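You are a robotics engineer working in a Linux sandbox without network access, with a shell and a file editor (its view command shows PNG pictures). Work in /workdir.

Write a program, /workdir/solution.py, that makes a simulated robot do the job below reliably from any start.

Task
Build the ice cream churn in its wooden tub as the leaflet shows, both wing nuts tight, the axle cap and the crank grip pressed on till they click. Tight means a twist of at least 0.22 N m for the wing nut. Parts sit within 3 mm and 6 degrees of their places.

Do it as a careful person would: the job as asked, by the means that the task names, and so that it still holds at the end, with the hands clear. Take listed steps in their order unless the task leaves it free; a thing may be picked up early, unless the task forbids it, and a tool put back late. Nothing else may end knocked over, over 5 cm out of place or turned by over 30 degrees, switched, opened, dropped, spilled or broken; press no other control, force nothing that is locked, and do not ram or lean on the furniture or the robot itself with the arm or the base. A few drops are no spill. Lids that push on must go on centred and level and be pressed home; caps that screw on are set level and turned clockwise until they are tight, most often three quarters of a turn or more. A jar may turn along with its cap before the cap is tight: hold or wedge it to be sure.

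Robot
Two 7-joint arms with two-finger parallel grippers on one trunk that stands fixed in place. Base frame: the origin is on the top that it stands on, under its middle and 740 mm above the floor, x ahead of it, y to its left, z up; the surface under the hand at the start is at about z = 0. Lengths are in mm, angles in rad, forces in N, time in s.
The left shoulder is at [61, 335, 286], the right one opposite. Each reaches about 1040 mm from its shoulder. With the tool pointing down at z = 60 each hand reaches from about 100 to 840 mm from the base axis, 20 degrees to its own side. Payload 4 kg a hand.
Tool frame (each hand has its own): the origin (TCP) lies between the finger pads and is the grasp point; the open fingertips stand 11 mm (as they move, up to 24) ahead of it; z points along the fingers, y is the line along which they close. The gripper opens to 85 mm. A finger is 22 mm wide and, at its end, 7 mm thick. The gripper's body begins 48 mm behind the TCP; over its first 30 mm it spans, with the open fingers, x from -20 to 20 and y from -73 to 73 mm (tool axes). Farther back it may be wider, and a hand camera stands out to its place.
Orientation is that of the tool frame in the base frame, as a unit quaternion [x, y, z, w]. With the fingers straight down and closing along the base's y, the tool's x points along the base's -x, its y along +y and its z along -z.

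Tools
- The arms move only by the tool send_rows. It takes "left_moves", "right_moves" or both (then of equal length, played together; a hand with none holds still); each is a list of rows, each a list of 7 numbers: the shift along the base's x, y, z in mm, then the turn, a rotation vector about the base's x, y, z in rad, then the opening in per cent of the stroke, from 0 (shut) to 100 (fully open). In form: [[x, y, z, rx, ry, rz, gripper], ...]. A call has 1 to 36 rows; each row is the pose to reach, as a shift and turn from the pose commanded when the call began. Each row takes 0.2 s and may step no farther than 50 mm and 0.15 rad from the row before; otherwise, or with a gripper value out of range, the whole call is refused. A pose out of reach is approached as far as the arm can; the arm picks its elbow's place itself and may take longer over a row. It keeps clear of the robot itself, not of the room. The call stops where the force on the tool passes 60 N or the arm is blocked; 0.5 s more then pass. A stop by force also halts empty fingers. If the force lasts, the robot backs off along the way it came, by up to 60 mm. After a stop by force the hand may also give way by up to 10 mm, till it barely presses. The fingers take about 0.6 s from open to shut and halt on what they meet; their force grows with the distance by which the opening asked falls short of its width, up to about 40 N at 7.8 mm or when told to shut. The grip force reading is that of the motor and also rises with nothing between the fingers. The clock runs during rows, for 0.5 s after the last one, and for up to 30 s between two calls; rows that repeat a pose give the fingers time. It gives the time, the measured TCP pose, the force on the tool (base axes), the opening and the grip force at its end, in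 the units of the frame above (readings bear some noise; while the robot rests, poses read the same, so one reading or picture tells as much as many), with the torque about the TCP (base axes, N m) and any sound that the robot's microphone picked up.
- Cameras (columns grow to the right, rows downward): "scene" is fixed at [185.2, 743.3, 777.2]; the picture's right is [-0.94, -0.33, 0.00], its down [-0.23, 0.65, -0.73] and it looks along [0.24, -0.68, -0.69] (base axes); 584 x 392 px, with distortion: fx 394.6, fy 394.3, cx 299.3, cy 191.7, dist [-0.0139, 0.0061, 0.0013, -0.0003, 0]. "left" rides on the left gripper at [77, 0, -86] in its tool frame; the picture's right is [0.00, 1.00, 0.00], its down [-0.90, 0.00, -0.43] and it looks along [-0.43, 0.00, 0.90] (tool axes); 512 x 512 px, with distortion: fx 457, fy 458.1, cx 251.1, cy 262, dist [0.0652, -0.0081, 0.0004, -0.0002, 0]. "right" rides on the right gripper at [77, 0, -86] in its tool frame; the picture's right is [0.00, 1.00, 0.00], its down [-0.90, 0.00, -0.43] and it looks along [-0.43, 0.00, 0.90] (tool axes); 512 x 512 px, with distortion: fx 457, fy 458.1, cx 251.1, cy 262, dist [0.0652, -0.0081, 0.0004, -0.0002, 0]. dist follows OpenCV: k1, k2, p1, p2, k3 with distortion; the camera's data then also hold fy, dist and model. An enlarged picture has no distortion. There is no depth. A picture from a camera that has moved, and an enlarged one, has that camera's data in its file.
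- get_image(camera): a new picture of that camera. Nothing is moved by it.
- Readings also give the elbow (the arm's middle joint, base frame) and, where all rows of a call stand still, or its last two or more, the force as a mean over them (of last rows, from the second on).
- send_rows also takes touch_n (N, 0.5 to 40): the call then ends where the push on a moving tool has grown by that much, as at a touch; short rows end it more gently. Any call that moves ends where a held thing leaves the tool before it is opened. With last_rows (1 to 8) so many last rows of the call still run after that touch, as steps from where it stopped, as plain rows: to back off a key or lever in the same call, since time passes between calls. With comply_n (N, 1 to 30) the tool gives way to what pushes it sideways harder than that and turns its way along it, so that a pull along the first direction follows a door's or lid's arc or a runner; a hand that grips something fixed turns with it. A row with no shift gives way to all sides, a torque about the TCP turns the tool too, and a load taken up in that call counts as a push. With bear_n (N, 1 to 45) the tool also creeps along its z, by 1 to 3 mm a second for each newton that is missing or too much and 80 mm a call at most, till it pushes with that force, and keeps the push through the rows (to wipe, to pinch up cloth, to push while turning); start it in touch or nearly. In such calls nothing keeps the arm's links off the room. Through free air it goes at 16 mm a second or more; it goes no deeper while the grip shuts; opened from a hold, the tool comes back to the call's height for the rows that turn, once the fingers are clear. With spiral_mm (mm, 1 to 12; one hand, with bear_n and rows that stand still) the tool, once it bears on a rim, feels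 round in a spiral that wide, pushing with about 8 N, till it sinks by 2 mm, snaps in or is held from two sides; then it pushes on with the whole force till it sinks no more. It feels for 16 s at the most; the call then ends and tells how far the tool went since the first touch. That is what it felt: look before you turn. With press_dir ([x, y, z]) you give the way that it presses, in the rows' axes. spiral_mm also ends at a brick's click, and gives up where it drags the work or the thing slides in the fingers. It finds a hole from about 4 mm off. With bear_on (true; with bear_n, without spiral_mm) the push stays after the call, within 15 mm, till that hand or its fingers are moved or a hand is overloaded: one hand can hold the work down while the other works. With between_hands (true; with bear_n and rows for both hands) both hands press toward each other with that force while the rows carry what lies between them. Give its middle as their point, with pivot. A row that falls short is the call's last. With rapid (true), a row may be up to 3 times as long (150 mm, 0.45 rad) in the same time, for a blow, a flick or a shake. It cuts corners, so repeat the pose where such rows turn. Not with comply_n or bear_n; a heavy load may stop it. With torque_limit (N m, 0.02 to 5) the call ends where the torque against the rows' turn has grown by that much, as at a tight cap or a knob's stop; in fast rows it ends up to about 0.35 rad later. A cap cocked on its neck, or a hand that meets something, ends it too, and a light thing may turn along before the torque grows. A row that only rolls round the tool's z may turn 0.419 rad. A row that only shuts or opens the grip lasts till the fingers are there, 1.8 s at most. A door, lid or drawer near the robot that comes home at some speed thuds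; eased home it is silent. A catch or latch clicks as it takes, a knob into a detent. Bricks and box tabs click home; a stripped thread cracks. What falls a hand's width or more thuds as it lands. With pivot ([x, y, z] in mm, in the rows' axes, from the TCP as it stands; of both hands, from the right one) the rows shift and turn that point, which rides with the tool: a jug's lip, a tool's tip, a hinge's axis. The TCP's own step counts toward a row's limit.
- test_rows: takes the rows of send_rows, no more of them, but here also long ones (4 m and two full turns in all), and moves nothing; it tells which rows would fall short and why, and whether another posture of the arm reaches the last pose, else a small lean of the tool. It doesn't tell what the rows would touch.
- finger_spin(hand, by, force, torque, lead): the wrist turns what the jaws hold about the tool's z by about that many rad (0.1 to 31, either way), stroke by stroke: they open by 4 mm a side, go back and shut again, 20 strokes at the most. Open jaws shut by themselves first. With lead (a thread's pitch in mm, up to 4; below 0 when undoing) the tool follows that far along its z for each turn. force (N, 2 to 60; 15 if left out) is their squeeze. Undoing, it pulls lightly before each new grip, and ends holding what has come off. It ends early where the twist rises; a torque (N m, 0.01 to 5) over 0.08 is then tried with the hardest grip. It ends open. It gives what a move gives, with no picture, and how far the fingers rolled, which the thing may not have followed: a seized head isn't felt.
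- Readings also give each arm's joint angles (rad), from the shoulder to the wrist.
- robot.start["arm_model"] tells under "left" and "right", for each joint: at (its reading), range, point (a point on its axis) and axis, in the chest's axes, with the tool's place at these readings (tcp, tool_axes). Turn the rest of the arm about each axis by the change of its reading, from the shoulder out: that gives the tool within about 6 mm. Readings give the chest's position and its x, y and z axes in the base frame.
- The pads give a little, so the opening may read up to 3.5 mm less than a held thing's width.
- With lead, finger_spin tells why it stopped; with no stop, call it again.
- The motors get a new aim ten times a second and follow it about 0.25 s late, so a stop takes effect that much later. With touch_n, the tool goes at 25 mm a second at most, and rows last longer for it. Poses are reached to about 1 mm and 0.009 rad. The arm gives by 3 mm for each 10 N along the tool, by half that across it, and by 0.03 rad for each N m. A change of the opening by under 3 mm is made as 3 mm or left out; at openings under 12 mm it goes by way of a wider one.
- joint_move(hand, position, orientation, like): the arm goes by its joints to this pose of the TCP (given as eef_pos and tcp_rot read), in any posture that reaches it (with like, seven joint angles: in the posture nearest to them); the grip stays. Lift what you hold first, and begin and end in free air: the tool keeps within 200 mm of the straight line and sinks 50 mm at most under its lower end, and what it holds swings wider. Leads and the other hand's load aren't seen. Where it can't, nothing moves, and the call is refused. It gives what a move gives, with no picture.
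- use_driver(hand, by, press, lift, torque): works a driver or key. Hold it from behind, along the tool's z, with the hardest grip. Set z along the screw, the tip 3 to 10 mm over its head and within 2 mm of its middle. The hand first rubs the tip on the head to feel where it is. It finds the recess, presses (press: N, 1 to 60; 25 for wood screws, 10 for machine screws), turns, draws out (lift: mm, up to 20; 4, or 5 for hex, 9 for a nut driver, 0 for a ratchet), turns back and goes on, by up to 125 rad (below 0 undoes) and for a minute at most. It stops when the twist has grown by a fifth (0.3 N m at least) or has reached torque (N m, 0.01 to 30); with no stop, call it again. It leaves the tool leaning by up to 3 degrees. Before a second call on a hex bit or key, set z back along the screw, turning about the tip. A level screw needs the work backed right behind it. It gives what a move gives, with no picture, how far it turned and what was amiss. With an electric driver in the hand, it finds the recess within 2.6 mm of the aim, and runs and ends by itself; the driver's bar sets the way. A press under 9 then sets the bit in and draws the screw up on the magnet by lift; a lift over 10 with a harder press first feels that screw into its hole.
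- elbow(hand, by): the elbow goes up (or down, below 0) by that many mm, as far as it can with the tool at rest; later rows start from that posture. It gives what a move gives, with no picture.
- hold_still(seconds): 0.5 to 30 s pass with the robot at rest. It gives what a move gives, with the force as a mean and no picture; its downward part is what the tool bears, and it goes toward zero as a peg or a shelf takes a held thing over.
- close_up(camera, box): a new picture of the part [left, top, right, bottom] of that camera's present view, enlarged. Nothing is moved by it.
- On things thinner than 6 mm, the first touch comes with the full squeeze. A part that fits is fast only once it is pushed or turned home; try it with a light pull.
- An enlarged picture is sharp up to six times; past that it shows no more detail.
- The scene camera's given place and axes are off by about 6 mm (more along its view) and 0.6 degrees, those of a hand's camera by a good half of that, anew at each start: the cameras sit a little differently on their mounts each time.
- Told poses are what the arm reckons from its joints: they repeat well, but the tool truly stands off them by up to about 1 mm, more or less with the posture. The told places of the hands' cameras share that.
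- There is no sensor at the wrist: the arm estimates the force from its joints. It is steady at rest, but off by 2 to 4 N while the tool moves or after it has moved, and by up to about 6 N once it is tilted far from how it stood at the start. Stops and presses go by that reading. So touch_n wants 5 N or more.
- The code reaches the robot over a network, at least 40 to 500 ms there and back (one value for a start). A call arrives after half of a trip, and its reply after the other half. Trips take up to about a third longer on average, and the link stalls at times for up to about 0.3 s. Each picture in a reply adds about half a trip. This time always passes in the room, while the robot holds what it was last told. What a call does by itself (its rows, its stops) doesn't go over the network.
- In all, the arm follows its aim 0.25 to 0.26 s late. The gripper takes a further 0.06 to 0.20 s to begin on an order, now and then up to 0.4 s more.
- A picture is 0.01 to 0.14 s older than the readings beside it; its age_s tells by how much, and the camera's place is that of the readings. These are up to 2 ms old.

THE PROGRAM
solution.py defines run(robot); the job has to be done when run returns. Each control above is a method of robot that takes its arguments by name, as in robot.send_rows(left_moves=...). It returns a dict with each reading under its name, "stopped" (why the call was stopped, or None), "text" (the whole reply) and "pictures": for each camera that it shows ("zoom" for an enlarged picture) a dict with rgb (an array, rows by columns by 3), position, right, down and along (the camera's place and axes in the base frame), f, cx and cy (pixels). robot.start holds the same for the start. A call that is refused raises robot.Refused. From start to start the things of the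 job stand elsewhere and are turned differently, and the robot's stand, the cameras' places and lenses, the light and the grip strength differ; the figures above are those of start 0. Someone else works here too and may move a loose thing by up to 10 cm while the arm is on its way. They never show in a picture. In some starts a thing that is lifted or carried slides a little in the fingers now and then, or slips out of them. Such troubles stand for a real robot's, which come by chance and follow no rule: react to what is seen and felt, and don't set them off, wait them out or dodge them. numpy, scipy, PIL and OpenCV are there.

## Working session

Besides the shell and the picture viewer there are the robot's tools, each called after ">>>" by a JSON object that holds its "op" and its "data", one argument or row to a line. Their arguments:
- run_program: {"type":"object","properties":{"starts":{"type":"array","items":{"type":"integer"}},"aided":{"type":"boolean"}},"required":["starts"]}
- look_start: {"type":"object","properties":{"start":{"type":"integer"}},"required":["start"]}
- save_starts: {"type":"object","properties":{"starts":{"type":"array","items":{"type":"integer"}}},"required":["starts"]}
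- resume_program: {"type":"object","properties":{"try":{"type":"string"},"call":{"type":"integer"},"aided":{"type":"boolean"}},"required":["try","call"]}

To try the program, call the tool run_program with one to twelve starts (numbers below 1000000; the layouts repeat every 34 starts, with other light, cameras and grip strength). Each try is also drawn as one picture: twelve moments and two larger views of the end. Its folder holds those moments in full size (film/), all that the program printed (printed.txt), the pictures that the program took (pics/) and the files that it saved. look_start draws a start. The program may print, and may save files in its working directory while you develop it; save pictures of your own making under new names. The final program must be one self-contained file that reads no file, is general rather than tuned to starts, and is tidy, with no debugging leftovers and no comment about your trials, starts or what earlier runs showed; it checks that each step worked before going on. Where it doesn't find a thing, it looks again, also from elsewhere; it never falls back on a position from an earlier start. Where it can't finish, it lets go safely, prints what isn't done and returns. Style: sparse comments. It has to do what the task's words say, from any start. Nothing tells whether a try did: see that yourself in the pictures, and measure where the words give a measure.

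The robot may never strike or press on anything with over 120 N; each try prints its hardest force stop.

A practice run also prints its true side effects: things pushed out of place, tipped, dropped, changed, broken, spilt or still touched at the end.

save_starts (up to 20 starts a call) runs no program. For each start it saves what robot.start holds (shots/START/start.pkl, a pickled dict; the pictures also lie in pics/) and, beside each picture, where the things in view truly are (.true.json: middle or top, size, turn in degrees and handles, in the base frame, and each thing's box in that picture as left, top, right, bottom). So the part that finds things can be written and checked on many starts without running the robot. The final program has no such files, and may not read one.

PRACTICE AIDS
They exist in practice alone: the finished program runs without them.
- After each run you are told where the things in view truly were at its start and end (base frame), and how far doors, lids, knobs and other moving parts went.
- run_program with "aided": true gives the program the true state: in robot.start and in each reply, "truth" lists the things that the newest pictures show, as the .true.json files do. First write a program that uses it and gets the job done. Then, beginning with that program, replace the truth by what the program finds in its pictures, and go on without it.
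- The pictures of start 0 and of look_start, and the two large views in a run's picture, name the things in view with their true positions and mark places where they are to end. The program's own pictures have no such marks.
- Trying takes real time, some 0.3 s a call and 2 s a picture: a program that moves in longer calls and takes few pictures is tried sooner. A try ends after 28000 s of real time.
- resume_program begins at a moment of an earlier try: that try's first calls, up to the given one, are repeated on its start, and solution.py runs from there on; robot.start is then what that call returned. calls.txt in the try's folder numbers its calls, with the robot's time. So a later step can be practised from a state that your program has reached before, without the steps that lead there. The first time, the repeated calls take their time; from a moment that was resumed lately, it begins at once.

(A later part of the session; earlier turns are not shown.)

```bash
cd /workdir; cat dev/p7_plan.py dev/p8_scout.py
```

```text
# ---------------------------------------------------------------- planning

# A part goes down to its seat in the tub through one or two mouths. A mouth belongs to a host, lies at
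# some height and is entered when the part is at another; size is how much of the host to look at there.
Step = collections.namedtuple("Step", "kind at mouths")
Mouth = collections.namedtuple("Mouth", "host height entry size play keyed", defaults=[False])
SHAFT, AXLE, STUD = Mouth(PADDLE, 188, 188, 13, 0.6), Mouth(BRIDGE, 211, 211, 10, 0.8), Mouth(TUB, 180, 183, 8, 0.8)
POCKET, TEETH = Mouth(TUB, 75, 75, 0, 1.5), Mouth(BRIDGE, 188, 188, 0, 0)
STEPS = (
    Step(BLOCK, (0, 66, 12), [POCKET]),
    Step(BLOCK, (0, -66, 12), [POCKET]),
    Step(CAN, (0, 0, 12), [Mouth(TUB, 22, 22, 0, 1.2)]),
    Step(PADDLE, (0, 0, 16.5), [Mouth(CAN, 140, 140, 50, 3), Mouth(CAN, 22, 23, 0, 1.0)]),
    Step(COVER, (0, 0, 134), [SHAFT._replace(entry=182, play=1.2), Mouth(CAN, 140, 140, 50, 1.0)]),
    Step(BRIDGE, (0, 0, 160), [Mouth(TUB, 188, 188, 0, 2), Mouth(TUB, 180, 180, 0, 0.8)]),
    Step(NUT, (112, 0, 170), [STUD]),
    Step(NUT, (-112, 0, 170), [STUD]),
    Step(BUSH, (0, 0, 160), [SHAFT, Mouth(BRIDGE, 170, 170, 10, 0.7)]),
    Step(SMALL_GEAR, (0, 0, 178), [SHAFT._replace(keyed=True)]),
    Step(LARGE_GEAR, (48, 0, 178), [AXLE, TEETH]),
    Step(CRANK, (48, 0, 192), [AXLE._replace(size=0), Mouth(LARGE_GEAR, 200, 200, 16, 0.7, True)]),
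    Step(CAP, (48, 0, 200), [AXLE]),
    Step(GRIP, (110, 0, 200), [Mouth(CRANK, 222, 222, 10, 0.7)]),
)
Plan = collections.namedtuple("Plan", "cost hand width grasp start goals")
WIDE, LOOSE = 16, 8
SLIGHT_TILTS = (0, 0.06, 0.15)
ALL_TILTS = (0, 0.15, 0.35, 0.6, 0.8, 1.0, 1.3, 1.55)


def grasp_of(pinch, T, flip, tilt):
    """The tool's pose on a part that rests at T, its fingertips just clear of the table."""
    tool = T @ pose(pinch.middle) @ turn(Z * (pinch.heading - PI / 2 + flip)) @ turn(Y * (PI + tilt)) @ shift(z=pinch.depth)
    low = max(0.0, 1.5 + 11 * abs(tool[2, 0]) - tool[2, 3])
    return inv(T) @ pose(low * (Z + 0.9 * tool[:3, 2] * (1, 1, 0))) @ tool @ shift(z=-finger_tip(pinch.width))


def relabel(kind, T, like):
    """The same pose, turned by the part's symmetry to be as near as it can to another."""
    angle = yaw_of(inv(T) @ like)
    return T @ turn(Z * (angle - wrap(angle, kind.period) if kind.period else angle))


class Planner:
    """Chooses hands, grasps and, for parts that can't go straight to their seats, stops on the table."""

    def __init__(self, rig):
        self.rig = rig
        self.ground = None
        self.shunned = []

    def stance(self, hand, part, tool, opening, back, rise):
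        """How awkward it is to stand at a tool pose and to come to it, and the joint angles there."""
        rig, arm = self.rig, self.rig.arms[hand]
        if abs(tool[2, 1]) > 0.12 or tool[2, 2] > -0.42:
            return None
        q = arm.solve(tool)
        nearby = [] if q is None else [arm.solve(tool @ shift(z=-back)), arm.solve(shift(z=rise) @ tool)]
        if q is None or any(p is None or abs(p - q).max() > 1.2 for p in nearby):
            return None
        balls = np.concatenate([rig.arm_balls(hand, q, opening), rig.arm_balls(hand, nearby[0], opening)])
        gap = rig.clearance(hand, balls, but=[part], floor=-60)
        if gap < 1.5 or (balls[:, 2] - balls[:, 3])[balls[:, 3] > 9].min() < 4:
            return None
        strain = np.maximum(0.6 - np.minimum(q - arm.low, arm.high - q), 0).sum()
        failures = sum(abs(T - tool)[:3, :3].max() < 0.3 and norm((T - tool)[:3, 3]) < 10 for T in self.shunned)
        return 3 * strain + 0.3 * max(0, 12 - gap) + 2 * angle_between(tool[:3, 2], -Z) + 4 * failures, q

    def best(self, part, T, goals, rise, tilts, pinches, hands=HANDS):
        """The best hand and grasp to take a part from pose T to one of these poses."""
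        plans = []
        for tilt in tilts if goals else ():
            for hand, (rank, pinch), flip, side in itertools.product(hands, enumerate(pinches), (0, PI), {tilt, -tilt}):
                starts = [(T @ S, grasp_of(pinch, T @ S, flip, side)) for S in part.kind.turns]
                starts = [(S, grasp, self.stance(hand, part, S @ grasp, pinch.width + WIDE, 45, 30)) for S, grasp in starts]
                starts = [start for start in starts if start[2]]
                if not starts:
                    continue
                grasp = starts[0][1]
                balls = moved_balls(grasp, gripper_balls(round(pinch.width + WIDE)))
                if (part.shape.tree.query(balls[:, :3])[0] - balls[:, 3]).min() < 0.5:
                    continue
                ends = [(G, self.stance(hand, part, G @ grasp, pinch.width + LOOSE, 24, rise)) for G in goals]
                ends = [end for end in ends if end[1]]
                for (start, _, (first, p)), (goal, (second, q)) in itertools.product(starts, ends):
                    cost = first + second + 0.3 * min(rank, 2) + 0.3 * abs(p - q).max() + 1.5 * (hand != self.rig.hand)
                    plans.append(Plan(cost, hand, pinch.width, grasp, start, [goal, *goals]))
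            if plans:
                return min(plans, key=lambda plan: plan.cost)
        return None

    def spots(self, part):
        """Open places among those where things have stood, the handiest first."""
        rig, extent = self.rig, min(np.linalg.norm(part.shape.skin[:, :2], axis=1).max(), 50)
        grid = np.mgrid[tuple(map(slice, self.ground.min_bound, self.ground.max_bound, (30, 30)))].reshape(2, -1).T
        rated = []
        for spot in grid[self.ground.find_simplex(grid) >= 0]:
            balls = np.array([[*spot, 20, extent + 10], [*spot, 120, 50]])
            room = rig.clearance(rig.hand, balls, but=[part], floor=-200)
            reach = sum(max(0, abs(norm(spot - arm.root[:2, 3]) - 470) - 110) for arm in rig.arms.values())
            if room > 0:
                rated.append((0.15 * reach - room, *spot))
        spots = []
        for _, *spot in sorted(rated):
            if all(norm(np.subtract(spot, known)) > 100 for known in spots):
                spots.append(spot)
        return spots[:7]

    def placings(self, part, spot, rest, period):
        """Poses in which a part can rest at a spot, clear of other things."""
        poses = [flat(*spot, yaw) @ rest for yaw in np.arange(0, period - 0.01, PI / 6)] or [flat(*spot, 0) @ rest]
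        skins = [raised(apply(T, part.shape.sparse), 0) for T in poses]
        return [T for T, skin in zip(poses, skins) if self.rig.clearance(self.rig.hand, skin, [part], -200) > 12]

    def screwing_hands(self):
        """The elbow swings wide while the wrist rolls, so a hand near the wall must not do that."""
        return [h for h in HANDS if -apply(inv(self.rig.wall), self.rig.arms[h].root[:3, 3])[1] > 480]

    def to_seat(self, part, T, step, tub):
        if lean_of(T) > 0.1:
            return None
        seats = [tub @ pose(step.at) @ S for S in part.kind.turns]
        rise = step.mouths[0].entry - step.at[2] + 12
        if part.kind is NUT:
            return self.best(part, T, seats, rise, (0,), NUT.holds, self.screwing_hands())
        return self.best(part, T, seats, rise, SLIGHT_TILTS, part.kind.holds)

    def to_stop(self, part, step, tub):
        """A move to a place from which the part can go to its seat, or else can be stood up."""
        kind, spots = part.kind, self.spots(part)
        standing = [self.placings(part, spot, np.eye(4), kind.period) for spot in spots]
        tilts = sorted(ALL_TILTS, key=lambda tilt: abs(tilt - lean_of(part.T) / 2))
        for poses in standing:
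            goals = [T @ S for T in poses if self.to_seat(part, T, step, tub) for S in kind.turns]
            plan = self.best(part, part.T, goals, 30, tilts, kind.holds + kind.spare)
            if plan:
                return plan
        for spot, poses in zip(spots, standing):
            goals = [T @ S for T in poses for S in kind.turns]
            lying = self.placings(part, spot, pose(-part.middle * (1, 1, 0)) @ part.T, 2 * PI)
            lying = [T @ S for T in lying if self.best(part, T, goals, 30, (0.8,), kind.holds) for S in kind.turns]
            plan = self.best(part, part.T, lying, 30, ALL_TILTS[::-1], kind.holds + kind.spare)
            if plan:
                return plan
        raise Trouble(f"the {part.name} can't be taken from where it is")

# ---------------------------------------------------------------- finding things

FRONT = np.array([400.0, 0, 0])
NEAR_FIELDS = [(-250, 170), (-250, -140), (250, -140), (250, 170)]
FAR_FIELDS = [(0, -220), (-400, 0), (0, 220), (400, 0), (-420, 280), (-420, -280), (420, -280), (420, 280), (0, 0)]
BY_SIZE = (BRIDGE, CRANK, BLOCK, CAN, COVER, SMALL_GEAR, BUSH, GRIP, LARGE_GEAR, CAP, PADDLE, NUT)


class Scout:
    """Finds the tub and the parts with the hands' cameras."""

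    def __init__(self, rig):
        self.rig = rig
        self.tub, self.leaflet = Thing(TUB), Thing(LEAFLET)
        self.parts = [Thing(step.kind) for step in STEPS]
        self.tub.seat = np.eye(4)
        self.calibrated = set()
        rig.things = [self.tub, self.leaflet, *self.parts]

    def look_down(self, target, height, roll=0.0):
        """Takes a camera to where it sees the target from above, and tells whether it could."""
        rig = self.rig
        hands = [rig.hand] if rig.held else [rig.hand, other(rig.hand)]
        options = sorted(itertools.product((0, 0.15, 0.35, 0.55, 0.75), hands), key=lambda o: o[0] + 0.3 * (o[1] != rig.hand))
        for back, hand in options:
            for aim in (FRONT, rig.arms[hand].root[:3, 3]):
                T = rig.vantage(hand, target + height * (Z + back * way(heading(aim - target))), target, roll)
                if rig.can_pass(hand, [T], 20):
                    rig.travel(hand, T)
                    return True
        return False

    def find_tub(self):
        rig = self.rig
        for aside in (0, -150, 150):
            rig.travel(rig.hand, rig.vantage(rig.hand, FRONT + (0, 20, 700), FRONT + aside * Y))
            view = rig.view(rig.hand)
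            free = uncovered(view, [], rig.fixed[rig.hand])
            found = [locate(view, TUB, np.eye(4), centre, 45) for centre in patches(view, TUB, free, 4, TUB.blob[1])]
            score, T = max(found, key=lambda f: f[0], default=(0, None))
            if score > 0.7 * TUB.clarity:
                self.tub.T = T
                return
        raise Trouble("the tub is not to be seen")

    def find_leaflet(self):
        """The leaflet stands behind the tub, before the wall; that tells the tub's back from its front."""
        rig = self.rig
        sides = sorted((self.tub.T, self.tub.T @ turn(Z * PI)), key=lambda T: -T[0, 1])
        for roll, T in itertools.product((0, 0.6), sides):
            look = rig.vantage(rig.hand, FRONT + (0, 20, 650), apply(T, (0, 390, 130)), roll)
            if rig.can_pass(rig.hand, [look], 20):
                rig.travel(rig.hand, look)
                rest = turn(Z * (yaw_of(T) - 0.35))
                score, found = search(rig.view(rig.hand), LEAFLET.shape, rest, 0.7, apply(T, (0, 385, 0)), 130)
                if score > 0.7 * LEAFLET.clarity:
                    self.tub.T, self.leaflet.T, rig.wall = T, found, T @ shift(y=500)
                    return
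        raise Trouble("the leaflet is not to be seen")

    def move_churn(self, change):
        for thing in self.rig.things:
            if thing.seat is not None:
                thing.T = change @ thing.T

    def calibrate(self, hand):
        """Finds how the camera sits on its hand, from pictures of the tub."""
        rig, views, tools = self.rig, [], []
        if hand in self.calibrated:
            return
        centre = apply(self.tub.T, (0, 0, 80))
        outward = turn(Z * heading(centre - rig.arms[hand].root[:3, 3]))
        for roll in sorted((-1.8, 0, 1.8), key=lambda roll: roll * rig.joints(hand)[6]):
            poses = (pose(centre) @ outward @ turn(Y * (PI - lean)) @ turn(Z * (PI + roll)) @ shift(40, 0, -270)
                     for lean in (0, 0.15, 0.3, 0.5, 0.7, -0.2))
            T = next((T for T in poses if rig.can_pass(hand, [T], 20)), None)
            if T is not None:
                rig.travel(hand, T)
                views.append(rig.view(hand))
                tools.append(rig.tool(hand))
        if len(views) < 2:
            raise Trouble("the tub can't be looked at")
        error, T = calibrate(views, tools, self.tub.T, rig.scenery(self.tub))
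        rig.mount[hand] = rig.mount[hand] @ error
        self.move_churn(T @ inv(self.tub.T))
        self.calibrated.add(hand)

    def measure_tub(self):
        """Finds the tub again from above, after it may have moved."""
        rig, tub = self.rig, self.tub
        for roll in (0, 1.2, -1.2):
            if self.look_down(apply(tub.T, (0, 0, 100)), 360, roll):
                view = rig.view(rig.hand)
                load = [(rig.held.shape, rig.load)] if rig.held else []
                T = refine([view], TUB.shape, tub.T, ON_TABLE, 5.0, load + rig.scenery(tub))
                score = view.score(TUB.shape, T, load + rig.scenery(tub))
                if score < 0.7 * TUB.clarity:
                    score, T = search(view, TUB.shape, np.eye(4), PI, tub.T[:3, 3], 110, load)
                if score > 0.6 * TUB.clarity:
                    return self.move_churn(relabel(TUB, T, tub.T) @ inv(tub.T))
        raise Trouble("the tub is not to be seen")

    def confirm(self, part, T):
        """The score and pose of a part in an enlarged picture."""
        rig, kind = self.rig, part.kind
        points = apply(T, kind.shape.sparse)
        view = rig.view(rig.hand, np.r_[points - 8, points + 8])
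        score, T = locate(view, kind, T, points.mean(0), 5, rig.scenery())
        apart = rig.clearance(rig.hand, raised(apply(T, kind.shape.sparse), 0), floor=-200)
        return score * (apart > 0.5), T

    def scan(self, parts, fallen):
        """Looks for these parts in the present view; fallen ones may rest in any way."""
        rig = self.rig
        view = rig.view(rig.hand)
        for part in sorted(parts, key=lambda part: BY_SIZE.index(part.kind)):
            kind, others, found = part.kind, rig.scenery(), []
            free = uncovered(view, others, rig.fixed[rig.hand])
            for rest in kind.rests if fallen or kind is GRIP else kind.rests[:1]:
                height = min(kind.blob[1], 0.7 * apply(rest, kind.shape.sparse)[:, 2].max())
                for centre in patches(view, kind, free, 8 if kind is NUT else 3, height):
                    found.append(locate(view, kind, rest, centre, 4 + 0.15 * np.ptp(kind.shape.box, axis=0).max(), others))
            found = sorted((f for f in found if f[0] > 0.35 * kind.clarity), key=lambda f: -f[0])
            score, T = max((self.confirm(part, T) for _, T in found[:4]), key=lambda f: f[0], default=(0, None))
            if score > 0.8 * kind.clarity:
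                part.T = T

    def find(self, parts, near=None):
        """Looks for parts till all are found: round a point if one is given, then over the whole table."""
        fields = [] if near is None else [(near * (1, 1, 0), 380, roll, True) for roll in (0, 1.5)]
        fields += [(apply(self.tub.T, (*at, 0)), 560, 0, near is not None) for at in NEAR_FIELDS]
        fields += [(apply(self.tub.T, (*at, 0)), 450, 0.8, True) for at in FAR_FIELDS + NEAR_FIELDS]
        for part in parts:
            part.T = None
        for target, height, roll, fallen in fields:
            if self.look_down(target, height, roll):
                self.scan([part for part in parts if part.T is None], fallen)
            if all(part.T is not None for part in parts):
                return
        raise Trouble("not found: " + ", ".join(part.name for part in parts if part.T is None))

    def survey(self):
        self.find_tub()
        self.find_leaflet()
        self.calibrate(self.rig.hand)
        self.find(self.parts)
```

```bash
cd /workdir; sed -n 1,300p dev/p9_job.py
```

```text
# ---------------------------------------------------------------- the job

PECKS = [(0, 0), (0, 0)] + [(1, k * PI / 2) for k in (0, 2, 1, 3)] + [(1.7, k * PI / 4) for k in (1, 5, 3, 7, 0, 4, 2, 6)]
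IN_HAND = (0.3, 0.3, 1.0, 0.01, 0.02, 0.03)
PITCH = 1.25
STUD_REACH = 690


class Job:
    def __init__(self, robot):
        self.rig = Rig(robot)
        self.scout, self.planner = Scout(self.rig), Planner(self.rig)
        self.tub = self.scout.tub

    def built(self, kind):
        return next((t for t in self.rig.things if t.kind is kind and t.seat is not None), None)

    # ---- taking and leaving parts

    def approach(self, part, plan):
        """Brings the open fingers round a part, which is measured twice on the way."""
        rig, hand, kind = self.rig, plan.hand, part.kind
        self.scout.calibrate(hand)
        part.T, opening = plan.start, plan.width + WIDE
        self.planner.shunned.append(part.T @ plan.grasp)
        if opening < rig.width(hand):
            rig.set_fingers(hand, opening)
        rig.opening[hand] = opening
        tool = part.T @ plan.grasp
        looks = (tool @ shift(-x, 0, -z) for z in (110, 85, 60) for x in (45, 20, 0))
        rig.travel(hand, next((T for T in looks if rig.can_pass(hand, [T, tool @ shift(z=-45)], 4)), tool @ shift(z=-45)))
        others = rig.scenery(part)
        first = rig.view(hand, part.surroundings(14))
        score, T = locate(first, kind, part.T, part.middle, 12, others)
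        if score < 0.55 * kind.clarity:
            raise Lost(f"the {part.name} is not where it was")
        part.T = relabel(kind, T, part.T)
        if not self.planner.stance(hand, part, part.T @ plan.grasp, opening, 40, 15):
            raise Trouble(f"the {part.name} needs another grasp")
        rig.glide(hand, part.T @ plan.grasp @ shift(z=-42))
        rig.check_move()
        second = rig.view(hand, part.surroundings(8))
        T = refine([first, second], part.shape, part.T, (5, 5, 1, 0, 0, 0.1), 2.0, others)
        if second.score(part.shape, T, others) < 0.35 * kind.clarity:
            raise Lost(f"the {part.name} is not where it was")
        part.T = shift(z=part.T[2, 3] - T[2, 3]) @ T
        rig.glide(hand, part.T @ plan.grasp, pace=6, touch_n=12)
        if rig.now["stopped"]:
            raise Lost(f"the fingers met something at the {part.name}")

    def pick(self, part, plan):
        rig, hand = self.rig, plan.hand
        self.approach(part, plan)
        hold = inv(rig.tool(hand)) @ part.T
        hold[1, 3] = inv(plan.grasp)[1, 3]
        rig.set_fingers(hand, 0)
        if not max(1.5, plan.width - 6) < rig.width(hand) < plan.width + 4:
            raise Lost(f"the fingers missed the {part.name}")
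        rig.held, rig.hold, rig.squeezed = part, hold, rig.width(hand)
        self.planner.shunned.pop()
        rig.lift_clear(hand)
        self.measure_hold()

    def measure_hold(self):
        """Measures how the held part sits in the fingers, where it may have slid or swung."""
        rig, part = self.rig, self.rig.held
        points = apply(rig.load, part.shape.sparse)
        view = rig.view(rig.hand, np.r_[points - 6, points + 6])
        frame = rig.tool(rig.hand) @ shift(z=finger_tip(rig.width(rig.hand)) - 4)
        T = refine([view], part.shape, rig.load, IN_HAND, 2.5, frame=frame)
        score = view.score(part.shape, T)
        if score < 0.7 * part.kind.clarity:
            slides = itertools.product((0, -4, 4), (0, 4, 8, 12), (0, -0.12, 0.12, -0.25, 0.25, -0.45, 0.45, -0.7, 0.7))
            poses = [frame @ nudge((x, 0, z, 0, tilt, 0)) @ inv(frame) @ rig.load for x, z, tilt in slides]
            poses.sort(key=lambda T: -view.score(part.shape, T, slack=1.5))
            poses = [refine([view], part.shape, T, np.multiply(IN_HAND, 3), 4.0, frame=frame) for T in poses[:5]]
            score, T = max([(score, T)] + [(view.score(part.shape, T) - 0.06, T) for T in poses], key=lambda f: f[0])
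        if score < 0.3 * part.kind.clarity:
            raise Unclear(f"it is not clear how the {part.name} sits in the fingers")
        rig.hold = inv(rig.tool(rig.hand)) @ T

    def lower(self, T, pace):
        """Lowers the held part to T unless it meets something, and tells how far above T it is."""
        rig = self.rig
        rig.glide(rig.hand, T @ inv(rig.hold), pace=pace, touch_n=7)
        return rig.load[2, 3] - T[2, 3]

    def release(self):
        rig = self.rig
        rig.held.T, rig.held = rig.load, None
        self.back_off()

    def back_off(self):
        rig, hand = self.rig, self.rig.hand
        rig.set_fingers(hand, max(rig.opening[hand], min(rig.width(hand) + LOOSE, STROKE)))
        rig.glide(hand, rig.tool(hand) @ shift(z=-24), pace=10)

    def put_down(self, goals):
        """Leaves the held part on the table in one of these poses, the first if it can."""
        rig, hand, part = self.rig, self.rig.hand, self.rig.held
        stances = [(self.planner.stance(hand, part, T @ inv(rig.hold), rig.width(hand) + LOOSE, 24, 30), T) for T in goals]
        costs = [(stance[0] + (T is not goals[0]), T) for stance, T in stances if stance]
        if not costs:
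            raise Trouble(f"there is no place for the {part.name}")
        goal = min(costs, key=lambda option: option[0])[1]
        rig.travel(hand, shift(z=30) @ goal @ inv(rig.hold))
        with contextlib.suppress(Unclear):
            self.measure_hold()
        if self.lower(shift(z=6) @ goal, 5) < 15:
            self.lower(shift(z=-2) @ goal, 1.5)
        self.release()
        part.T = goal
        rig.lift_clear(hand)

    def set_aside(self):
        """Leaves the held part anywhere: upright if that can be done, else as it hangs."""
        rig, part = self.rig, self.rig.held
        rig.lift_clear(rig.hand)
        spots = self.planner.spots(part)
        hanging = part.shape.grounded(pose(rot=rig.load[:3, :3]))
        for rest in (np.eye(4), hanging):
            goals = [T for spot in spots for T in self.planner.placings(part, spot, rest, 2 * PI)]
            if any(self.planner.stance(rig.hand, part, T @ inv(rig.hold), rig.width(rig.hand) + LOOSE, 24, 30) for T in goals):
                break
        self.put_down(goals)

    # ---- putting parts in

    def seat_by(self, step, mouth):
        """Where a part belongs, going by one of its mouths."""
        host = self.built(mouth.host)
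        x, y, _ = apply(host.T @ inv(host.seat), step.at)
        keys = [self.built(m.host) for m in step.mouths if m.keyed]
        return flat(x, y, yaw_of((keys + [self.tub])[0].T), step.at[2])

    def feature(self, step, mouth):
        """The host of a mouth, the mouth's middle, and the piece of the host that shows where it is."""
        host = self.built(mouth.host)
        middle = apply(inv(host.seat), (*step.at[:2], mouth.height))
        return host, apply(host.T, middle), host.shape.near(middle, mouth.size or 130)

    def lookout(self, step, spin):
        """A tool pose near the seat from which the mouth shows past the held part, and the lift over the seat there."""
        rig, hand, first = self.rig, self.rig.hand, step.mouths[0]
        host, _, piece = self.feature(step, next((m for m in step.mouths if m.size), first))
        points = apply(host.T, piece.edges[::len(piece.edges) // 40 + 1, :3])
        best = -np.inf, None, None
        for rise, x, y in itertools.product((22, 12, 35, 55, 85, 120, 150), (55, 30, 0, -40), (0, 45, -45)):
            lift = shift(z=first.entry - step.at[2] + rise)
            over = lift @ self.seat_by(step, first) @ spin @ inv(rig.hold)
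            look = over @ shift(-x, y)
            merit = -0.002 * (2 * abs(rise - 22) + abs(x - 55) + abs(y))
            if merit + 1 > best[0]:
                merit += rig.camera_at(hand, look).sees(points, [(rig.held.shape, look @ rig.hold), *rig.scenery(host)]).mean()
                if merit > best[0] and rig.can_pass(hand, [look, over], 6):
                    best = merit, look, lift
        if best[1] is None:
            raise Trouble("there is no room over the seat")
        return best[1:]

    def aim(self, step, spin):
        """Brings the held part over its seat, and measures on the way where the mouths are."""
        rig, hand = self.rig, self.rig.hand
        look, lift = self.lookout(step, spin)
        rig.travel(hand, look)
        self.measure_hold()
        view, load = rig.view(hand), (rig.held.shape, rig.load)
        anchor = self.built(BRIDGE) or self.tub
        others = [load, *rig.scenery(anchor)]
        T = refine([view], anchor.shape, anchor.T, (3, 3, 0, 0, 0, 0.001 if anchor is self.tub else 0.01), 5.0, others)
        if view.score(anchor.shape, T, others) < 0.35 * anchor.kind.clarity:
            raise Trouble("the tub is not where it was")
        self.scout.move_churn(T @ inv(anchor.T))
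        for mouth in step.mouths:
            if mouth.size:
                host, middle, piece = self.feature(step, mouth)
                view = rig.view(hand, middle + (mouth.size + 5) * np.r_[np.eye(3), -np.eye(3)])
                yaws = np.linspace(-0.8, 0.7, 16) if mouth.keyed or mouth.host is PADDLE else [0]
                score, T = pinpoint(view, piece, host.T, middle, yaws, [load, *rig.scenery(host)])
                if score > 0.25:
                    host.T = T
        rig.glide(hand, lift @ self.seat_by(step, step.mouths[0]) @ spin @ inv(rig.hold))
        rig.check_move()
        self.measure_hold()

    def enter(self, step, mouth, spin):
        """Lowers the held part into a mouth; where it meets the rim, it tries again a little aside."""
        rig, hand = self.rig, self.rig.hand
        entry = shift(z=mouth.entry - step.at[2]) @ self.seat_by(step, mouth) @ spin
        if rig.load[2, 3] > mouth.entry + 7 and not any(self.lower(shift(z=4) @ entry, 5) < 2.5 for _ in range(3)):
            raise Trouble("something is in the way")
        if mouth.play:
            asides = [pose(mouth.play * r * way(yaw_of(rig.tool(hand)) + a)) for r, a in PECKS]
        else:
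            asides = [about(entry[:3, 3], Z * a) for a in (0, 0.04, -0.04, 0.08, -0.08, 0.12, -0.12, 0.16)]
        for k, aside in enumerate(asides):
            if k:
                rig.glide(hand, shift(z=3) @ aside @ entry @ inv(rig.hold), pace=2)
            if self.lower(shift(z=-4.5) @ aside @ entry, 1.5) < 2:
                return
        raise Trouble(f"the {rig.held.name} does not go in")

    def settle(self, step):
        """Lowers the held part the rest of the way, easing it to and fro if it sticks."""
        rig = self.rig
        seat = shift(z=step.at[2] - rig.load[2, 3]) @ rig.load
        short = 5.0 if step.kind in (CAP, GRIP) else 1.8
        for r, a in PECKS[:6]:
            if self.lower(shift(z=-1.5) @ pose(0.7 * r * way(a)) @ seat, 3) < 1.5 + short:
                return
            rig.glide(rig.hand, shift(z=2) @ rig.tool(rig.hand))
        raise Trouble(f"the {rig.held.name} does not go home")

    def line_up(self, spin):
        """Turns the held part, and what is geared to it, to stand as in the leaflet."""
        rig = self.rig
        off = yaw_of(inv(rig.load) @ self.tub.T @ spin)
        if abs(off) > 0.03:
            rig.glide(rig.hand, shift(z=0.8) @ about(rig.load[:3, 3], Z * off) @ rig.tool(rig.hand))

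    def insert(self, step, spin):
        rig = self.rig
        for tries_left in (2, 1, 0):
            try:
                self.aim(step, spin)
                rig.heard = ""
                for mouth in step.mouths:
                    self.enter(step, mouth, spin)
                if step.kind is NUT:
                    return self.start_thread()
                self.settle(step)
                if step.kind in (SMALL_GEAR, LARGE_GEAR, CRANK):
                    self.line_up(spin)
                return
            except Trouble as trouble:
                if not (tries_left and rig.held):
                    raise
                report(trouble)
                rig.lift_clear(rig.hand)
                self.scout.measure_tub()

    def measure(self, part):
        """The score of a part close before the hand, whose pose is brought up to date."""
        view, others = self.rig.view(self.rig.hand, part.surroundings(6)), self.rig.scenery(part)
        part.T = refine([view], part.shape, part.T, (1.5, 1.5, 1, 0.02, 0.02, 0.1), 3.0, others)
        return view.score(part.shape, part.T, others)

    def inspect(self, part, step):
        """Checks that a part that was let go sits in its seat, and counts it as built in."""
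        seat = self.seat_by(step, step.mouths[-1])
        if self.measure(part) < 0.3 * part.kind.clarity:
            raise Lost(f"the {part.name} is not in its seat")
        miss = part.T[:3, 3] - seat[:3, 3]
        if norm(miss[:2]) > 4 or miss[2] > (7 if part.kind in (CAP, GRIP) else 4) or lean_of(part.T) > 0.1:
            raise Trouble(f"the {part.name} does not sit right")
        part.seat = pose(step.at)
        xy = part.T[:2, 3] if part.kind in (CAP, GRIP) else seat[:2, 3]
        part.T = relabel(part.kind, flat(*xy, yaw_of(part.T), step.at[2]), self.tub.T)

    # ---- wing nuts

    def stroke_start(self, at, hold):
        """The heading of a nut from which the wrist best makes a clockwise half turn."""
        def strain(yaw):
            ends = [self.rig.arms[self.rig.hand].solve(pose(at) @ turn(Z * (yaw - a)) @ inv(hold)) for a in (0, PI / 2, PI)]
            return np.inf if any(q is None for q in ends) else max(abs(q[6]) for q in ends)

        return min(np.arange(0, 2 * PI, 0.1), key=strain)

    def start_thread(self):
        """Sets the held nut on its stud, gives it half a turn and tries it with a light pull."""
        rig, hand = self.rig, self.rig.hand
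        self.lower(shift(z=-3) @ rig.load, 1)
        rig.roll(hand, -PI, 0.16, -PITCH / 2, torque_limit=0.6)
        before, height = rig.push(hand), rig.load[2, 3]
        rig.glide(hand, shift(z=4) @ rig.tool(hand), pace=0.8, touch_n=7)
        if not rig.now["stopped"] and before - rig.push(hand) < 5:
            raise Trouble("the wing nut did not take the thread")
        rig.glide(hand, shift(z=height - rig.load[2, 3]) @ rig.tool(hand))

    def feels_tight(self, slack):
        """Turns on in small steps, and tells whether the twist comes to about twice what is asked."""
        rig, twists = self.rig, []
        while len(twists) < 10:
            twists.append(rig.twist(rig.hand) - slack)
            recent = np.mean(twists[-3:])
            if twists[-1] > 0.75 or (len(twists) >= 3 and recent > 0.48):
                return True
            if len(twists) >= 4 and recent < 0.15:
                break
            rig.roll(rig.hand, -0.1, 0.06)
        return False

    def tighten(self, nut):
        """Runs a nut down by half turns. The fingers hold its hub, and their edges drive its wings."""
        rig, hand, down = self.rig, self.rig.hand, nut.seat[2, 3]
        grasp = grasp_of(NUT.holds[0], np.eye(4), 0, 0)
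        start, idle = self.stroke_start(nut.T[:3, 3], inv(grasp)), []
        rig.set_fingers(hand, 48)
```

```bash
cd /workdir; sed -n 300,470p dev/p9_job.py; cat dev/d_aid.py dev/d_log.py dev/resume.py dev/pr.sh dev/d_rec.py dev/ed.py dev/build.sh
```

```text
        rig.set_fingers(hand, 48)
        if norm(rig.tool(hand)[:3, 3] - apply(nut.T, grasp[:3, 3])) > 10:
            rig.travel(hand, flat(*nut.T[:2, 3], start, nut.T[2, 3] + 24) @ grasp)
        for _ in range(22):
            rig.roll(hand, wrap(start - yaw_of(rig.tool(hand) @ inv(grasp)) - 2.1) + 2.1, 0.4)
            idle.append(rig.twist(hand))
            if self.measure(nut) < 0.4 * NUT.clarity:
                nut.seat = None
                raise Lost("the wing nut is not on its stud")
            early = wrap(yaw_of(nut.T) - start + 1.1, PI) - 1.1
            nut.T = flat(*nut.T[:2, 3], start + early, max(nut.T[2, 3], down))
            rig.glide(hand, nut.T @ grasp, pace=5, touch_n=12)
            rig.set_fingers(hand, 0)
            hold = inv(rig.tool(hand)) @ nut.T
            rig.roll(hand, -PI - early, 0.16, -PITCH / 2, torque_limit=0.5)
            resists = rig.now["stopped"] or rig.twist(hand) - np.median(idle) > 0.3
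            tight = resists and nut.T[2, 3] < down + 2.5 and self.feels_tight(np.median(idle))
            nut.T = rig.tool(hand) @ hold
            rig.set_fingers(hand, 48)
            if tight:
                return self.back_off()
        raise Trouble("the wing nut does not come tight")

    # ---- push fits

    def press(self, part):
        """Presses a part on with the shut fingertips, harder and harder till it clicks."""
        rig, hand = self.rig, self.rig.hand
        clicked = lambda: "snap" in rig.heard or "click" in rig.heard
        if clicked():
            return
        top = apply(part.T, Z * part.shape.box[1, 2])
        tool = pose(top, rig.tool(hand)[:3, :3]) @ shift(z=-finger_tip(0))
        rig.travel(hand, shift(z=12) @ tool)
        rig.set_fingers(hand, 0)
        idle = rig.push(hand)
        rig.glide(hand, shift(z=-3) @ tool, pace=2, touch_n=7)
        depth = 0.0
        while not clicked() and rig.push(hand) - idle < 49 and depth < 24:
            rig.rows(hand, [(0, 0, -1, 0, 0, 0), (0, 0, -2, 0, 0, 0)])
            depth += 2
        rig.rows(hand, np.linspace(0, (0, 0, depth + 10, 0, 0, 0), 5)[1:])
        if not clicked():
            self.measure(part)
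            raise Trouble(f"the {part.name} did not click")

    # ---- the whole

    def stud_offset(self):
        """The way from the farther stud to the base of the arm that would screw its nut on."""
        bases = [self.rig.arms[hand].root[:3, 3] for hand in self.planner.screwing_hands()]
        studs = apply(self.tub.T, [step.at for step in STEPS if step.kind is NUT])
        return max((min(((base - stud) * (1, 1, 0) for base in bases), key=norm) for stud in studs), key=norm)

    def draw_tub(self, offset):
        """Slides the tub by its rim, no farther than it takes to bring both studs within reach."""
        rig, tub = self.rig, self.tub
        length = min(norm(offset) - STUD_REACH + 12, 40)
        ways = itertools.product((0, 0.3, -0.3, 0.6, -0.6), (0, 0.25, -0.25, 0.5, -0.5), (rig.hand, other(rig.hand)), (0, PI))
        for aside, along, hand, flip in ways:
            pull = pose(length * way(heading(offset) + aside))
            angle = heading(offset) + aside + along - yaw_of(tub.T)
            grasp = grasp_of(Pinch(89 * way(angle) + 104 * Z, angle, 8, 8), tub.T, flip, 0)
            room = rig.clearance(hand, raised(apply(pull @ tub.T, tub.shape.skin[::7]), 0), [tub], -200)
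            stances = [self.planner.stance(hand, None, tub.T @ grasp, 24, 45, 30),
                       self.planner.stance(hand, tub, pull @ tub.T @ grasp, 24, 24, 30)]
            if room > 3 and all(stances):
                break
        else:
            raise Trouble("the tub is too far away")
        self.scout.calibrate(hand)
        rig.travel(hand, tub.T @ grasp @ shift(z=-110))
        rig.set_fingers(hand, 24)
        rig.glide(hand, tub.T @ grasp, pace=6, touch_n=12)
        if not rig.now["stopped"]:
            rig.set_fingers(hand, 0)
            rig.glide(hand, pull @ rig.tool(hand), pace=3, touch_n=30)
            tub.T = pull @ tub.T
        self.recover()
        self.scout.measure_tub()

    def advance(self, part, step):
        """Makes the next move with a part that is not yet in its seat."""
        rig = self.rig
        plan = self.planner.to_seat(part, part.T, step, self.tub.T)
        if plan is None:
            plan = self.planner.to_stop(part, step, self.tub.T)
            self.pick(part, plan)
            return self.put_down(plan.goals)
        spin = inv(self.tub.T @ pose(step.at)) @ plan.goals[0]
        self.pick(part, plan)
        if part.kind is NUT:
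            spin = turn(Z * (self.stroke_start(apply(self.tub.T, step.at), rig.hold) - yaw_of(self.tub.T)))
        self.insert(step, spin)
        if part.kind is NUT:
            part.T, part.seat, rig.held = rig.load, pose(step.at), None
        else:
            self.release()
            self.inspect(part, step)

    def recover(self):
        """Gets the hand empty and into free air."""
        if self.rig.held:
            self.set_aside()
        else:
            self.back_off()
            self.rig.lift_clear(self.rig.hand)

    def build(self, step):
        """Does one step of the leaflet, and tries again where it fails."""
        loose = [part for part in self.scout.parts if part.kind is step.kind and part.seat is None]
        part = min(loose, key=lambda part: self.planner.to_seat(part, part.T, step, self.tub.T) is None)
        trouble = last_seen = None
        for _ in range(10):
            try:
                if trouble:
                    self.recover()
                    trouble = None
                if part.T is None:
                    self.scout.find([part], last_seen)
                if part.seat is None:
                    self.advance(part, step)
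                if part.seat is not None:
                    if part.kind is NUT:
                        self.tighten(part)
                    elif part.kind in (CAP, GRIP):
                        self.press(part)
                    return self.rig.lift_clear(self.rig.hand)
            except Trouble as error:
                report(trouble := error)
                if isinstance(error, Lost):
                    last_seen, part.T = part.middle, None
        raise Trouble(f"the {part.name} could not be built in")

    def prepare(self):
        self.scout.survey()
        self.planner.ground = Delaunay([thing.middle[:2] for thing in self.scout.parts])
        for _ in range(2):
            if norm(self.stud_offset()) > STUD_REACH:
                self.draw_tub(self.stud_offset())

    def let_go(self):
        """Lowers what is still held onto whatever is under it."""
        if self.rig.held:
            self.lower(shift(z=-300) @ self.rig.load, 9)
            self.release()

    def stand_back(self):
        for action in (self.recover, self.let_go, lambda: self.rig.fold(self.rig.hand)):
            try:
                action()
            except Trouble as trouble:
                report(trouble)


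def report(trouble):
    print(f"Trouble: {trouble}.")


def run(robot):
    job, left = Job(robot), list(STEPS)
    try:
        job.prepare()
        while left:
            job.build(left[0])
            left.pop(0)
    except Trouble as trouble:
        report(trouble)
    finally:
        job.stand_back()
    print("Not done: " + ", ".join(step.kind.name for step in left) if left else "The churn is built.")

import pickle, time
np.set_printoptions(precision=2,suppress=True,linewidth=200)
TRUTH_NAMES={'freezer block':BLOCK,'cream can':CAN,'churn paddle':PADDLE,'clear churn cover':COVER,'churn bridge':BRIDGE,'brass bush':BUSH,'small gear':SMALL_GEAR,'large gear':LARGE_GEAR,'crank arm':CRANK,'wing nut':NUT,'axle cap':CAP,'wooden crank grip':GRIP,'churn tub':TUB,'leaflet':LEAFLET}
def truth_pose(t):
    k=TRUTH_NAMES[t['name']]; R=turn(Z*np.radians(t['yaw']))
    if k is GRIP and t['tilt']>45: R=R@turn(-Y*np.radians(t['tilt']))
    mid=k.shape.box.mean(0)
    if k is LEAFLET: mid=np.array([0,0,133])
    T=pose(t['centre'])@R@pose(-mid)
    if abs(t['foot_top_z'][0])<1 and t['tilt']<5: T[2,3]=0
    return k,T
def show(T): return np.r_[T[:3,3],np.degrees(rotvec(T))]

# ---- dev logging
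import inspect, traceback
LOG=dict(n=0,job=None,truth={})
_out=open('log.txt','w')
def log(*a): _out.write(' '.join(map(str,a))+'\n'); _out.flush()
def overlay(v,items,others=(),im=None):
    im=v.rgb.copy() if im is None else im
    for sh,T,col in items:
        rows=v.edges_of(sh,T,others); uv,n=v.trace(rows,T)
        for p in uv: cv2.circle(im,tuple(np.round(p*16).astype(int)),12,col,-1,cv2.LINE_AA,4)
    return im
def caller():
    f=sys._getframe(2)
    while f.f_code.co_name in('call','rows','glide','lower','set_fingers','_call','roll','<genexpr>'): f=f.f_back
    return f.f_code.co_name
import sys
def name_of(shape): return [k.name for k in TRUTH_NAMES.values() if k.shape.solids is shape.solids][0].replace(' ','')
def truth_of(shape,T):
    c=[(norm(np.array(t['centre'])-apply(T,k.shape.box.mean(0))),np.array(t['centre'])-apply(T,k.shape.box.mean(0)),t) for t in LOG.get('last',[]) for k in [TRUTH_NAMES.get(t['name'])] if k and k.shape.solids is shape.solids]
    if not c: return ''
    _,d,t=min(c,key=lambda x:x[0]); return f'true-est={d.round(1)} yaw={t["yaw"]} tilt={t["tilt"]}'
def pack(v): return dict(png=cv2.imencode('.jpg',v.rgb,[1,95])[1],f=v.f,centre=v.centre,T=v.T,fingers=[b[1] for b in v.blockers])
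def record(who,views,shape,T,F,others,frame):
    fr=pose(T[:3,3]) if frame is None else frame
    d=inv(fr)@F@inv(T)@fr; LOG['n']+=1
    v=views[-1]; name=name_of(shape)
    log(f'   [{LOG["n"]}] {who} {name} d={show(d).round(1)} sc={v.score(shape,T,others):.2f}>{v.score(shape,F,others):.2f}/{len(v.edges_of(shape,F,others))} at {show(F).round(1)}',truth_of(shape,F))
    cv2.imwrite(f'dbg{LOG["n"]:03d}_{who}_{name}.jpg',overlay(v,[(shape,F,(0,255,0))],others)[...,::-1])
    pickle.dump(dict(who=who,views=[pack(v) for v in views],T=T,F=F,name=name,frame=frame,truth=LOG.get('last'),others=[(name_of(s),P) for s,P in others]),open(f'dbg{LOG["n"]:03d}.pkl','wb'))
_refine=refine
def refine(views,shape,T,sigma,reach=3.0,others=(),frame=None):
    F=_refine(views,shape,T,sigma,reach,others,frame)
    f=sys._getframe(1); who=f.f_code.co_name
    if who not in ('search','locate','pinpoint','<listcomp>','<genexpr>'): record(who,views,shape,T,F,others,frame)
    return F
_locate=locate
def locate(view,kind,rest,centre,radius,others=()):
    s,F=_locate(view,kind,rest,centre,radius,others); who=sys._getframe(1).f_code.co_name
    if who in('confirm','approach'): record('locate_'+who,[view],kind.shape,rest,F,others,None)
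    elif s>0.3*kind.clarity: log(f'     cand {kind.name} {s:.2f} {F[:3,3].round()}',truth_of(kind.shape,F))
    return s,F
_pinpoint=pinpoint
def pinpoint(view,shape,T,point,yaws,others):
    s,F=_pinpoint(view,shape,T,point,yaws,others); record('pinpoint',[view],shape,T,F,others,pose(point)); return s,F
_note=Rig.note
def note(self,r):
    _note(self,r)
    if getattr(self,'things',None) is None or 'last' not in LOG: LOG['last']=r.get('truth',[])
Rig.note=note
_call=Rig.call
def call(self,name,**a):
    held=self.held
    try: return _call(self,name,**a)
    finally:
        r=self.now
        h=a.get('hand') or ('left' if 'left_moves' in a else 'right')
        if name!='joint_move' or r['stopped'] or held or r.get('heard'):
            opts={k:v for k,v in a.items() if not k.endswith('moves') and k!='hand'} if name!='joint_move' else 'J'
            last=np.round(a[h+'_moves'][-1],1)[[0,1,2,5]].tolist() if h+'_moves' in a else ''
            part=f' part={self.load[:3,3].round(1)}' if held else f' tcp={self.tool(h)[:3,3].round(1)}'
            who=caller()
            tq=f' M={r[h+"_ft_torque"][2]} q={np.round(r[h+"_joint angles"],1)[[2,6]]}' if who in('tighten','feels_tight','start_thread') else ''
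            log(f'{r["time"]:.0f} #{self.robot.n} {who} {h[0]} {last} {opts or ""}{part} F={r[h+"_wrist_force"]} w={r[h+"_grip_width"]}{tq} {(r["stopped"] or "").split(";")[0].split("): ")[-1]} {r.get("heard") or ""}')
Rig.call=call
_calibrate=calibrate
def calibrate(*a):
    m,T=_calibrate(*a); log('   calibrate',len(a[0]),show(m),show(T),truth_of(TUB.shape,T)); return m,T
_report=report
def report(t):
    LOG['t']=LOG.get('t',0)+1
    if LOG['t']>12: log('!! too many'); raise SystemExit
    _report(f'[{LOG["job"].rig.now["time"]:.0f}s] {t}'); log('!! TROUBLE',type(t).__name__,t,[f.name for f in traceback.extract_tb(t.__traceback__)][-4:])
_scan=Scout.scan
def scan(self,parts,fallen):
    t=time.process_time(); log('  scan',self.rig.hand,self.rig.tool(self.rig.hand)[:3,3].round(),fallen,len(parts)); _scan(self,parts,fallen)
    log('  scanned',round(time.process_time()-t,1),'s; missing',[p.name for p in parts if p.T is None])
Scout.scan=scan
_pick=Job.pick
def pick(self,part,plan):
    log(f'  plan {part.name} {plan.hand} cost={plan.cost:.1f} w={plan.width} tilt={np.degrees(angle_between((plan.start@plan.grasp)[:3,2],-Z)):.0f}/{np.degrees(angle_between((plan.goals[0]@plan.grasp)[:3,2],-Z)):.0f} from {show(plan.start).round()} to {show(plan.goals[0]).round()} cpu={time.process_time():.0f}')
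    _pick(self,part,plan)
Job.pick=pick
class Proxy:
    def __init__(s,robot,start=None,n=0): s.r=robot; s.start=start or robot.start; s.n=n; s.Refused=robot.Refused
    def __getattr__(s,name):
        f=getattr(s.r,name)
        def g(**a):
            s.n+=1; r=f(**a)
            if name in('get_image','close_up') and r.get('truth') is not None: LOG['last']=r['truth']
            return r
        return g
def plain(v):
    return {k:plain(x) for k,x in v.items()} if isinstance(v,dict) else v
def save(job,tag):
    rig=job.rig; st=plain({k:v for k,v in rig.robot.start.items() if k!='text'})
    for p in st['pictures'].values(): p['rgb']=np.zeros(p['rgb'].shape[:2]+(0,),np.uint8)
    pickle.dump(dict(n=rig.robot.n,start=st,rig={k:getattr(rig,k) for k in('mount','opening','folded','wall','aimed','hand')},things=[{k:v for k,v in vars(t).items() if k not in('kind','shape')} for t in rig.things],calibrated=job.scout.calibrated,ground=job.planner.ground.points),open(f'state_{tag}.pkl','wb'))
def begin(robot):
    if 'STATE' in globals():
        import base64; S=pickle.loads(base64.b64decode(STATE))
        job=Job(Proxy(robot,S['start'],S['n'])); job.rig.note(robot.start); vars(job.rig).update(S['rig']); job.scout.calibrated=S['calibrated']; job.planner.ground=Delaunay(S['ground'])
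        for t,d in zip(job.rig.things,S['things']): vars(t).update(d)
        LOG['job']=job; return job,FIRST
    LOG['job']=Job(Proxy(robot)); return LOG['job'],None
def run(robot):
    job,first=begin(robot); k=-1
    try:
        if first is None: job.prepare()
        for k,step in enumerate(STEPS[:globals().get('LAST',14)]):
            if k>=(first or 0): save(job,k); log('==',k,step.kind.name); job.build(step)
        print('done'); log('== 14 done')
    except Trouble as t: report(t); print('gave up at',k)
    except Exception: print(traceback.format_exc()[-900:]); log(traceback.format_exc())
    job.stand_back(); log('cpu',time.process_time())
import sys,pickle,base64,subprocess
t,tag=sys.argv[1:3]; raw=open(f'runs/{t}/state_{tag}.pkl','rb').read()
open('/tmp/state.py','w').write(f'\nSTATE={base64.b64encode(raw)!r}\nFIRST={int(tag)}\n')
subprocess.run(['dev/build.sh','dev/d_aid.py','dev/d_log.py','/tmp/state.py',*sys.argv[3:]]); print('resume',t,'call',pickle.loads(raw)['n'])
#!/bin/bash
# usage: pr.sh TRY FROM TO [width]  (step numbers; FROM=-1 for the survey)
f=/workdir/runs/$1/log.txt
if [ $2 = -1 ]; then sed -n "1,/^== $3 /p" $f; else sed -n "/^== $2 /,/^== $3 /p" $f; fi | sed -e 's/the force on the tool changed by as much as was asked/TOUCH/' -e "s/{'touch_n': [0-9]*}/t/" -e "s/{'torque_limit': [0-9.]*}/tq/" -e 's/-0\.0,/0,/g; s/\b0\.0,/0,/g; s/-0\. /0 /g; s/\. / /g; s/  */ /g; s/\[ /[/g; s/, /,/g; s/ \]/]/g' | cut -c1-${4:-200}
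import os; os.chdir('/workdir'); exec(open('dev/d_data.py').read())
KINDS={k.name.replace(' ',''):k for k in TRUTH_NAMES.values()}
def unpack(p): return View(dict(rgb=cv2.imdecode(p['png'],1),f=p['f'],cx=p['centre'][0],cy=p['centre'][1]),p['T'],[(FINGER,T) for T in p['fingers']])
def records(pats,who=None,name=None):
    for pat in pats:
      for f in sorted(glob.glob(f'runs/{pat}*/dbg*.jpg')):
        b=os.path.basename(f)[7:-4]; w,n=b.rsplit('_',1)
        if (who and w not in who) or (name and n not in name): continue
        r=pickle.load(open(f[:f.rindex('dbg')+6]+'.pkl','rb')); r['f']=f[5:f.rindex('dbg')+6]; k=r['kind']=KINDS[r['name']]
        c=[np.array(t['centre'])-apply(r['F'],k.shape.box.mean(0)) for t in r['truth'] or [] if TRUTH_NAMES.get(t['name']) is k]
        r['err']=min(c,key=norm) if c else np.full(3,999.); r['others']=[(KINDS[n].shape,T) for n,T in r['others']]
        yield r
def sub(f,a,b,n=1):
    f='/workdir/dev/'+f+'.py'; s=open(f).read(); assert s.count(a)>=1,(f,a); open(f,'w').write(s.replace(a,b) if n==0 else s.replace(a,b,n))
#!/bin/bash
# usage: dev/build.sh [extra files appended]
cd /workdir; cat dev/p[0-9]*.py "$@" > solution.py; python3 -m py_compile solution.py && wc -l solution.py
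```

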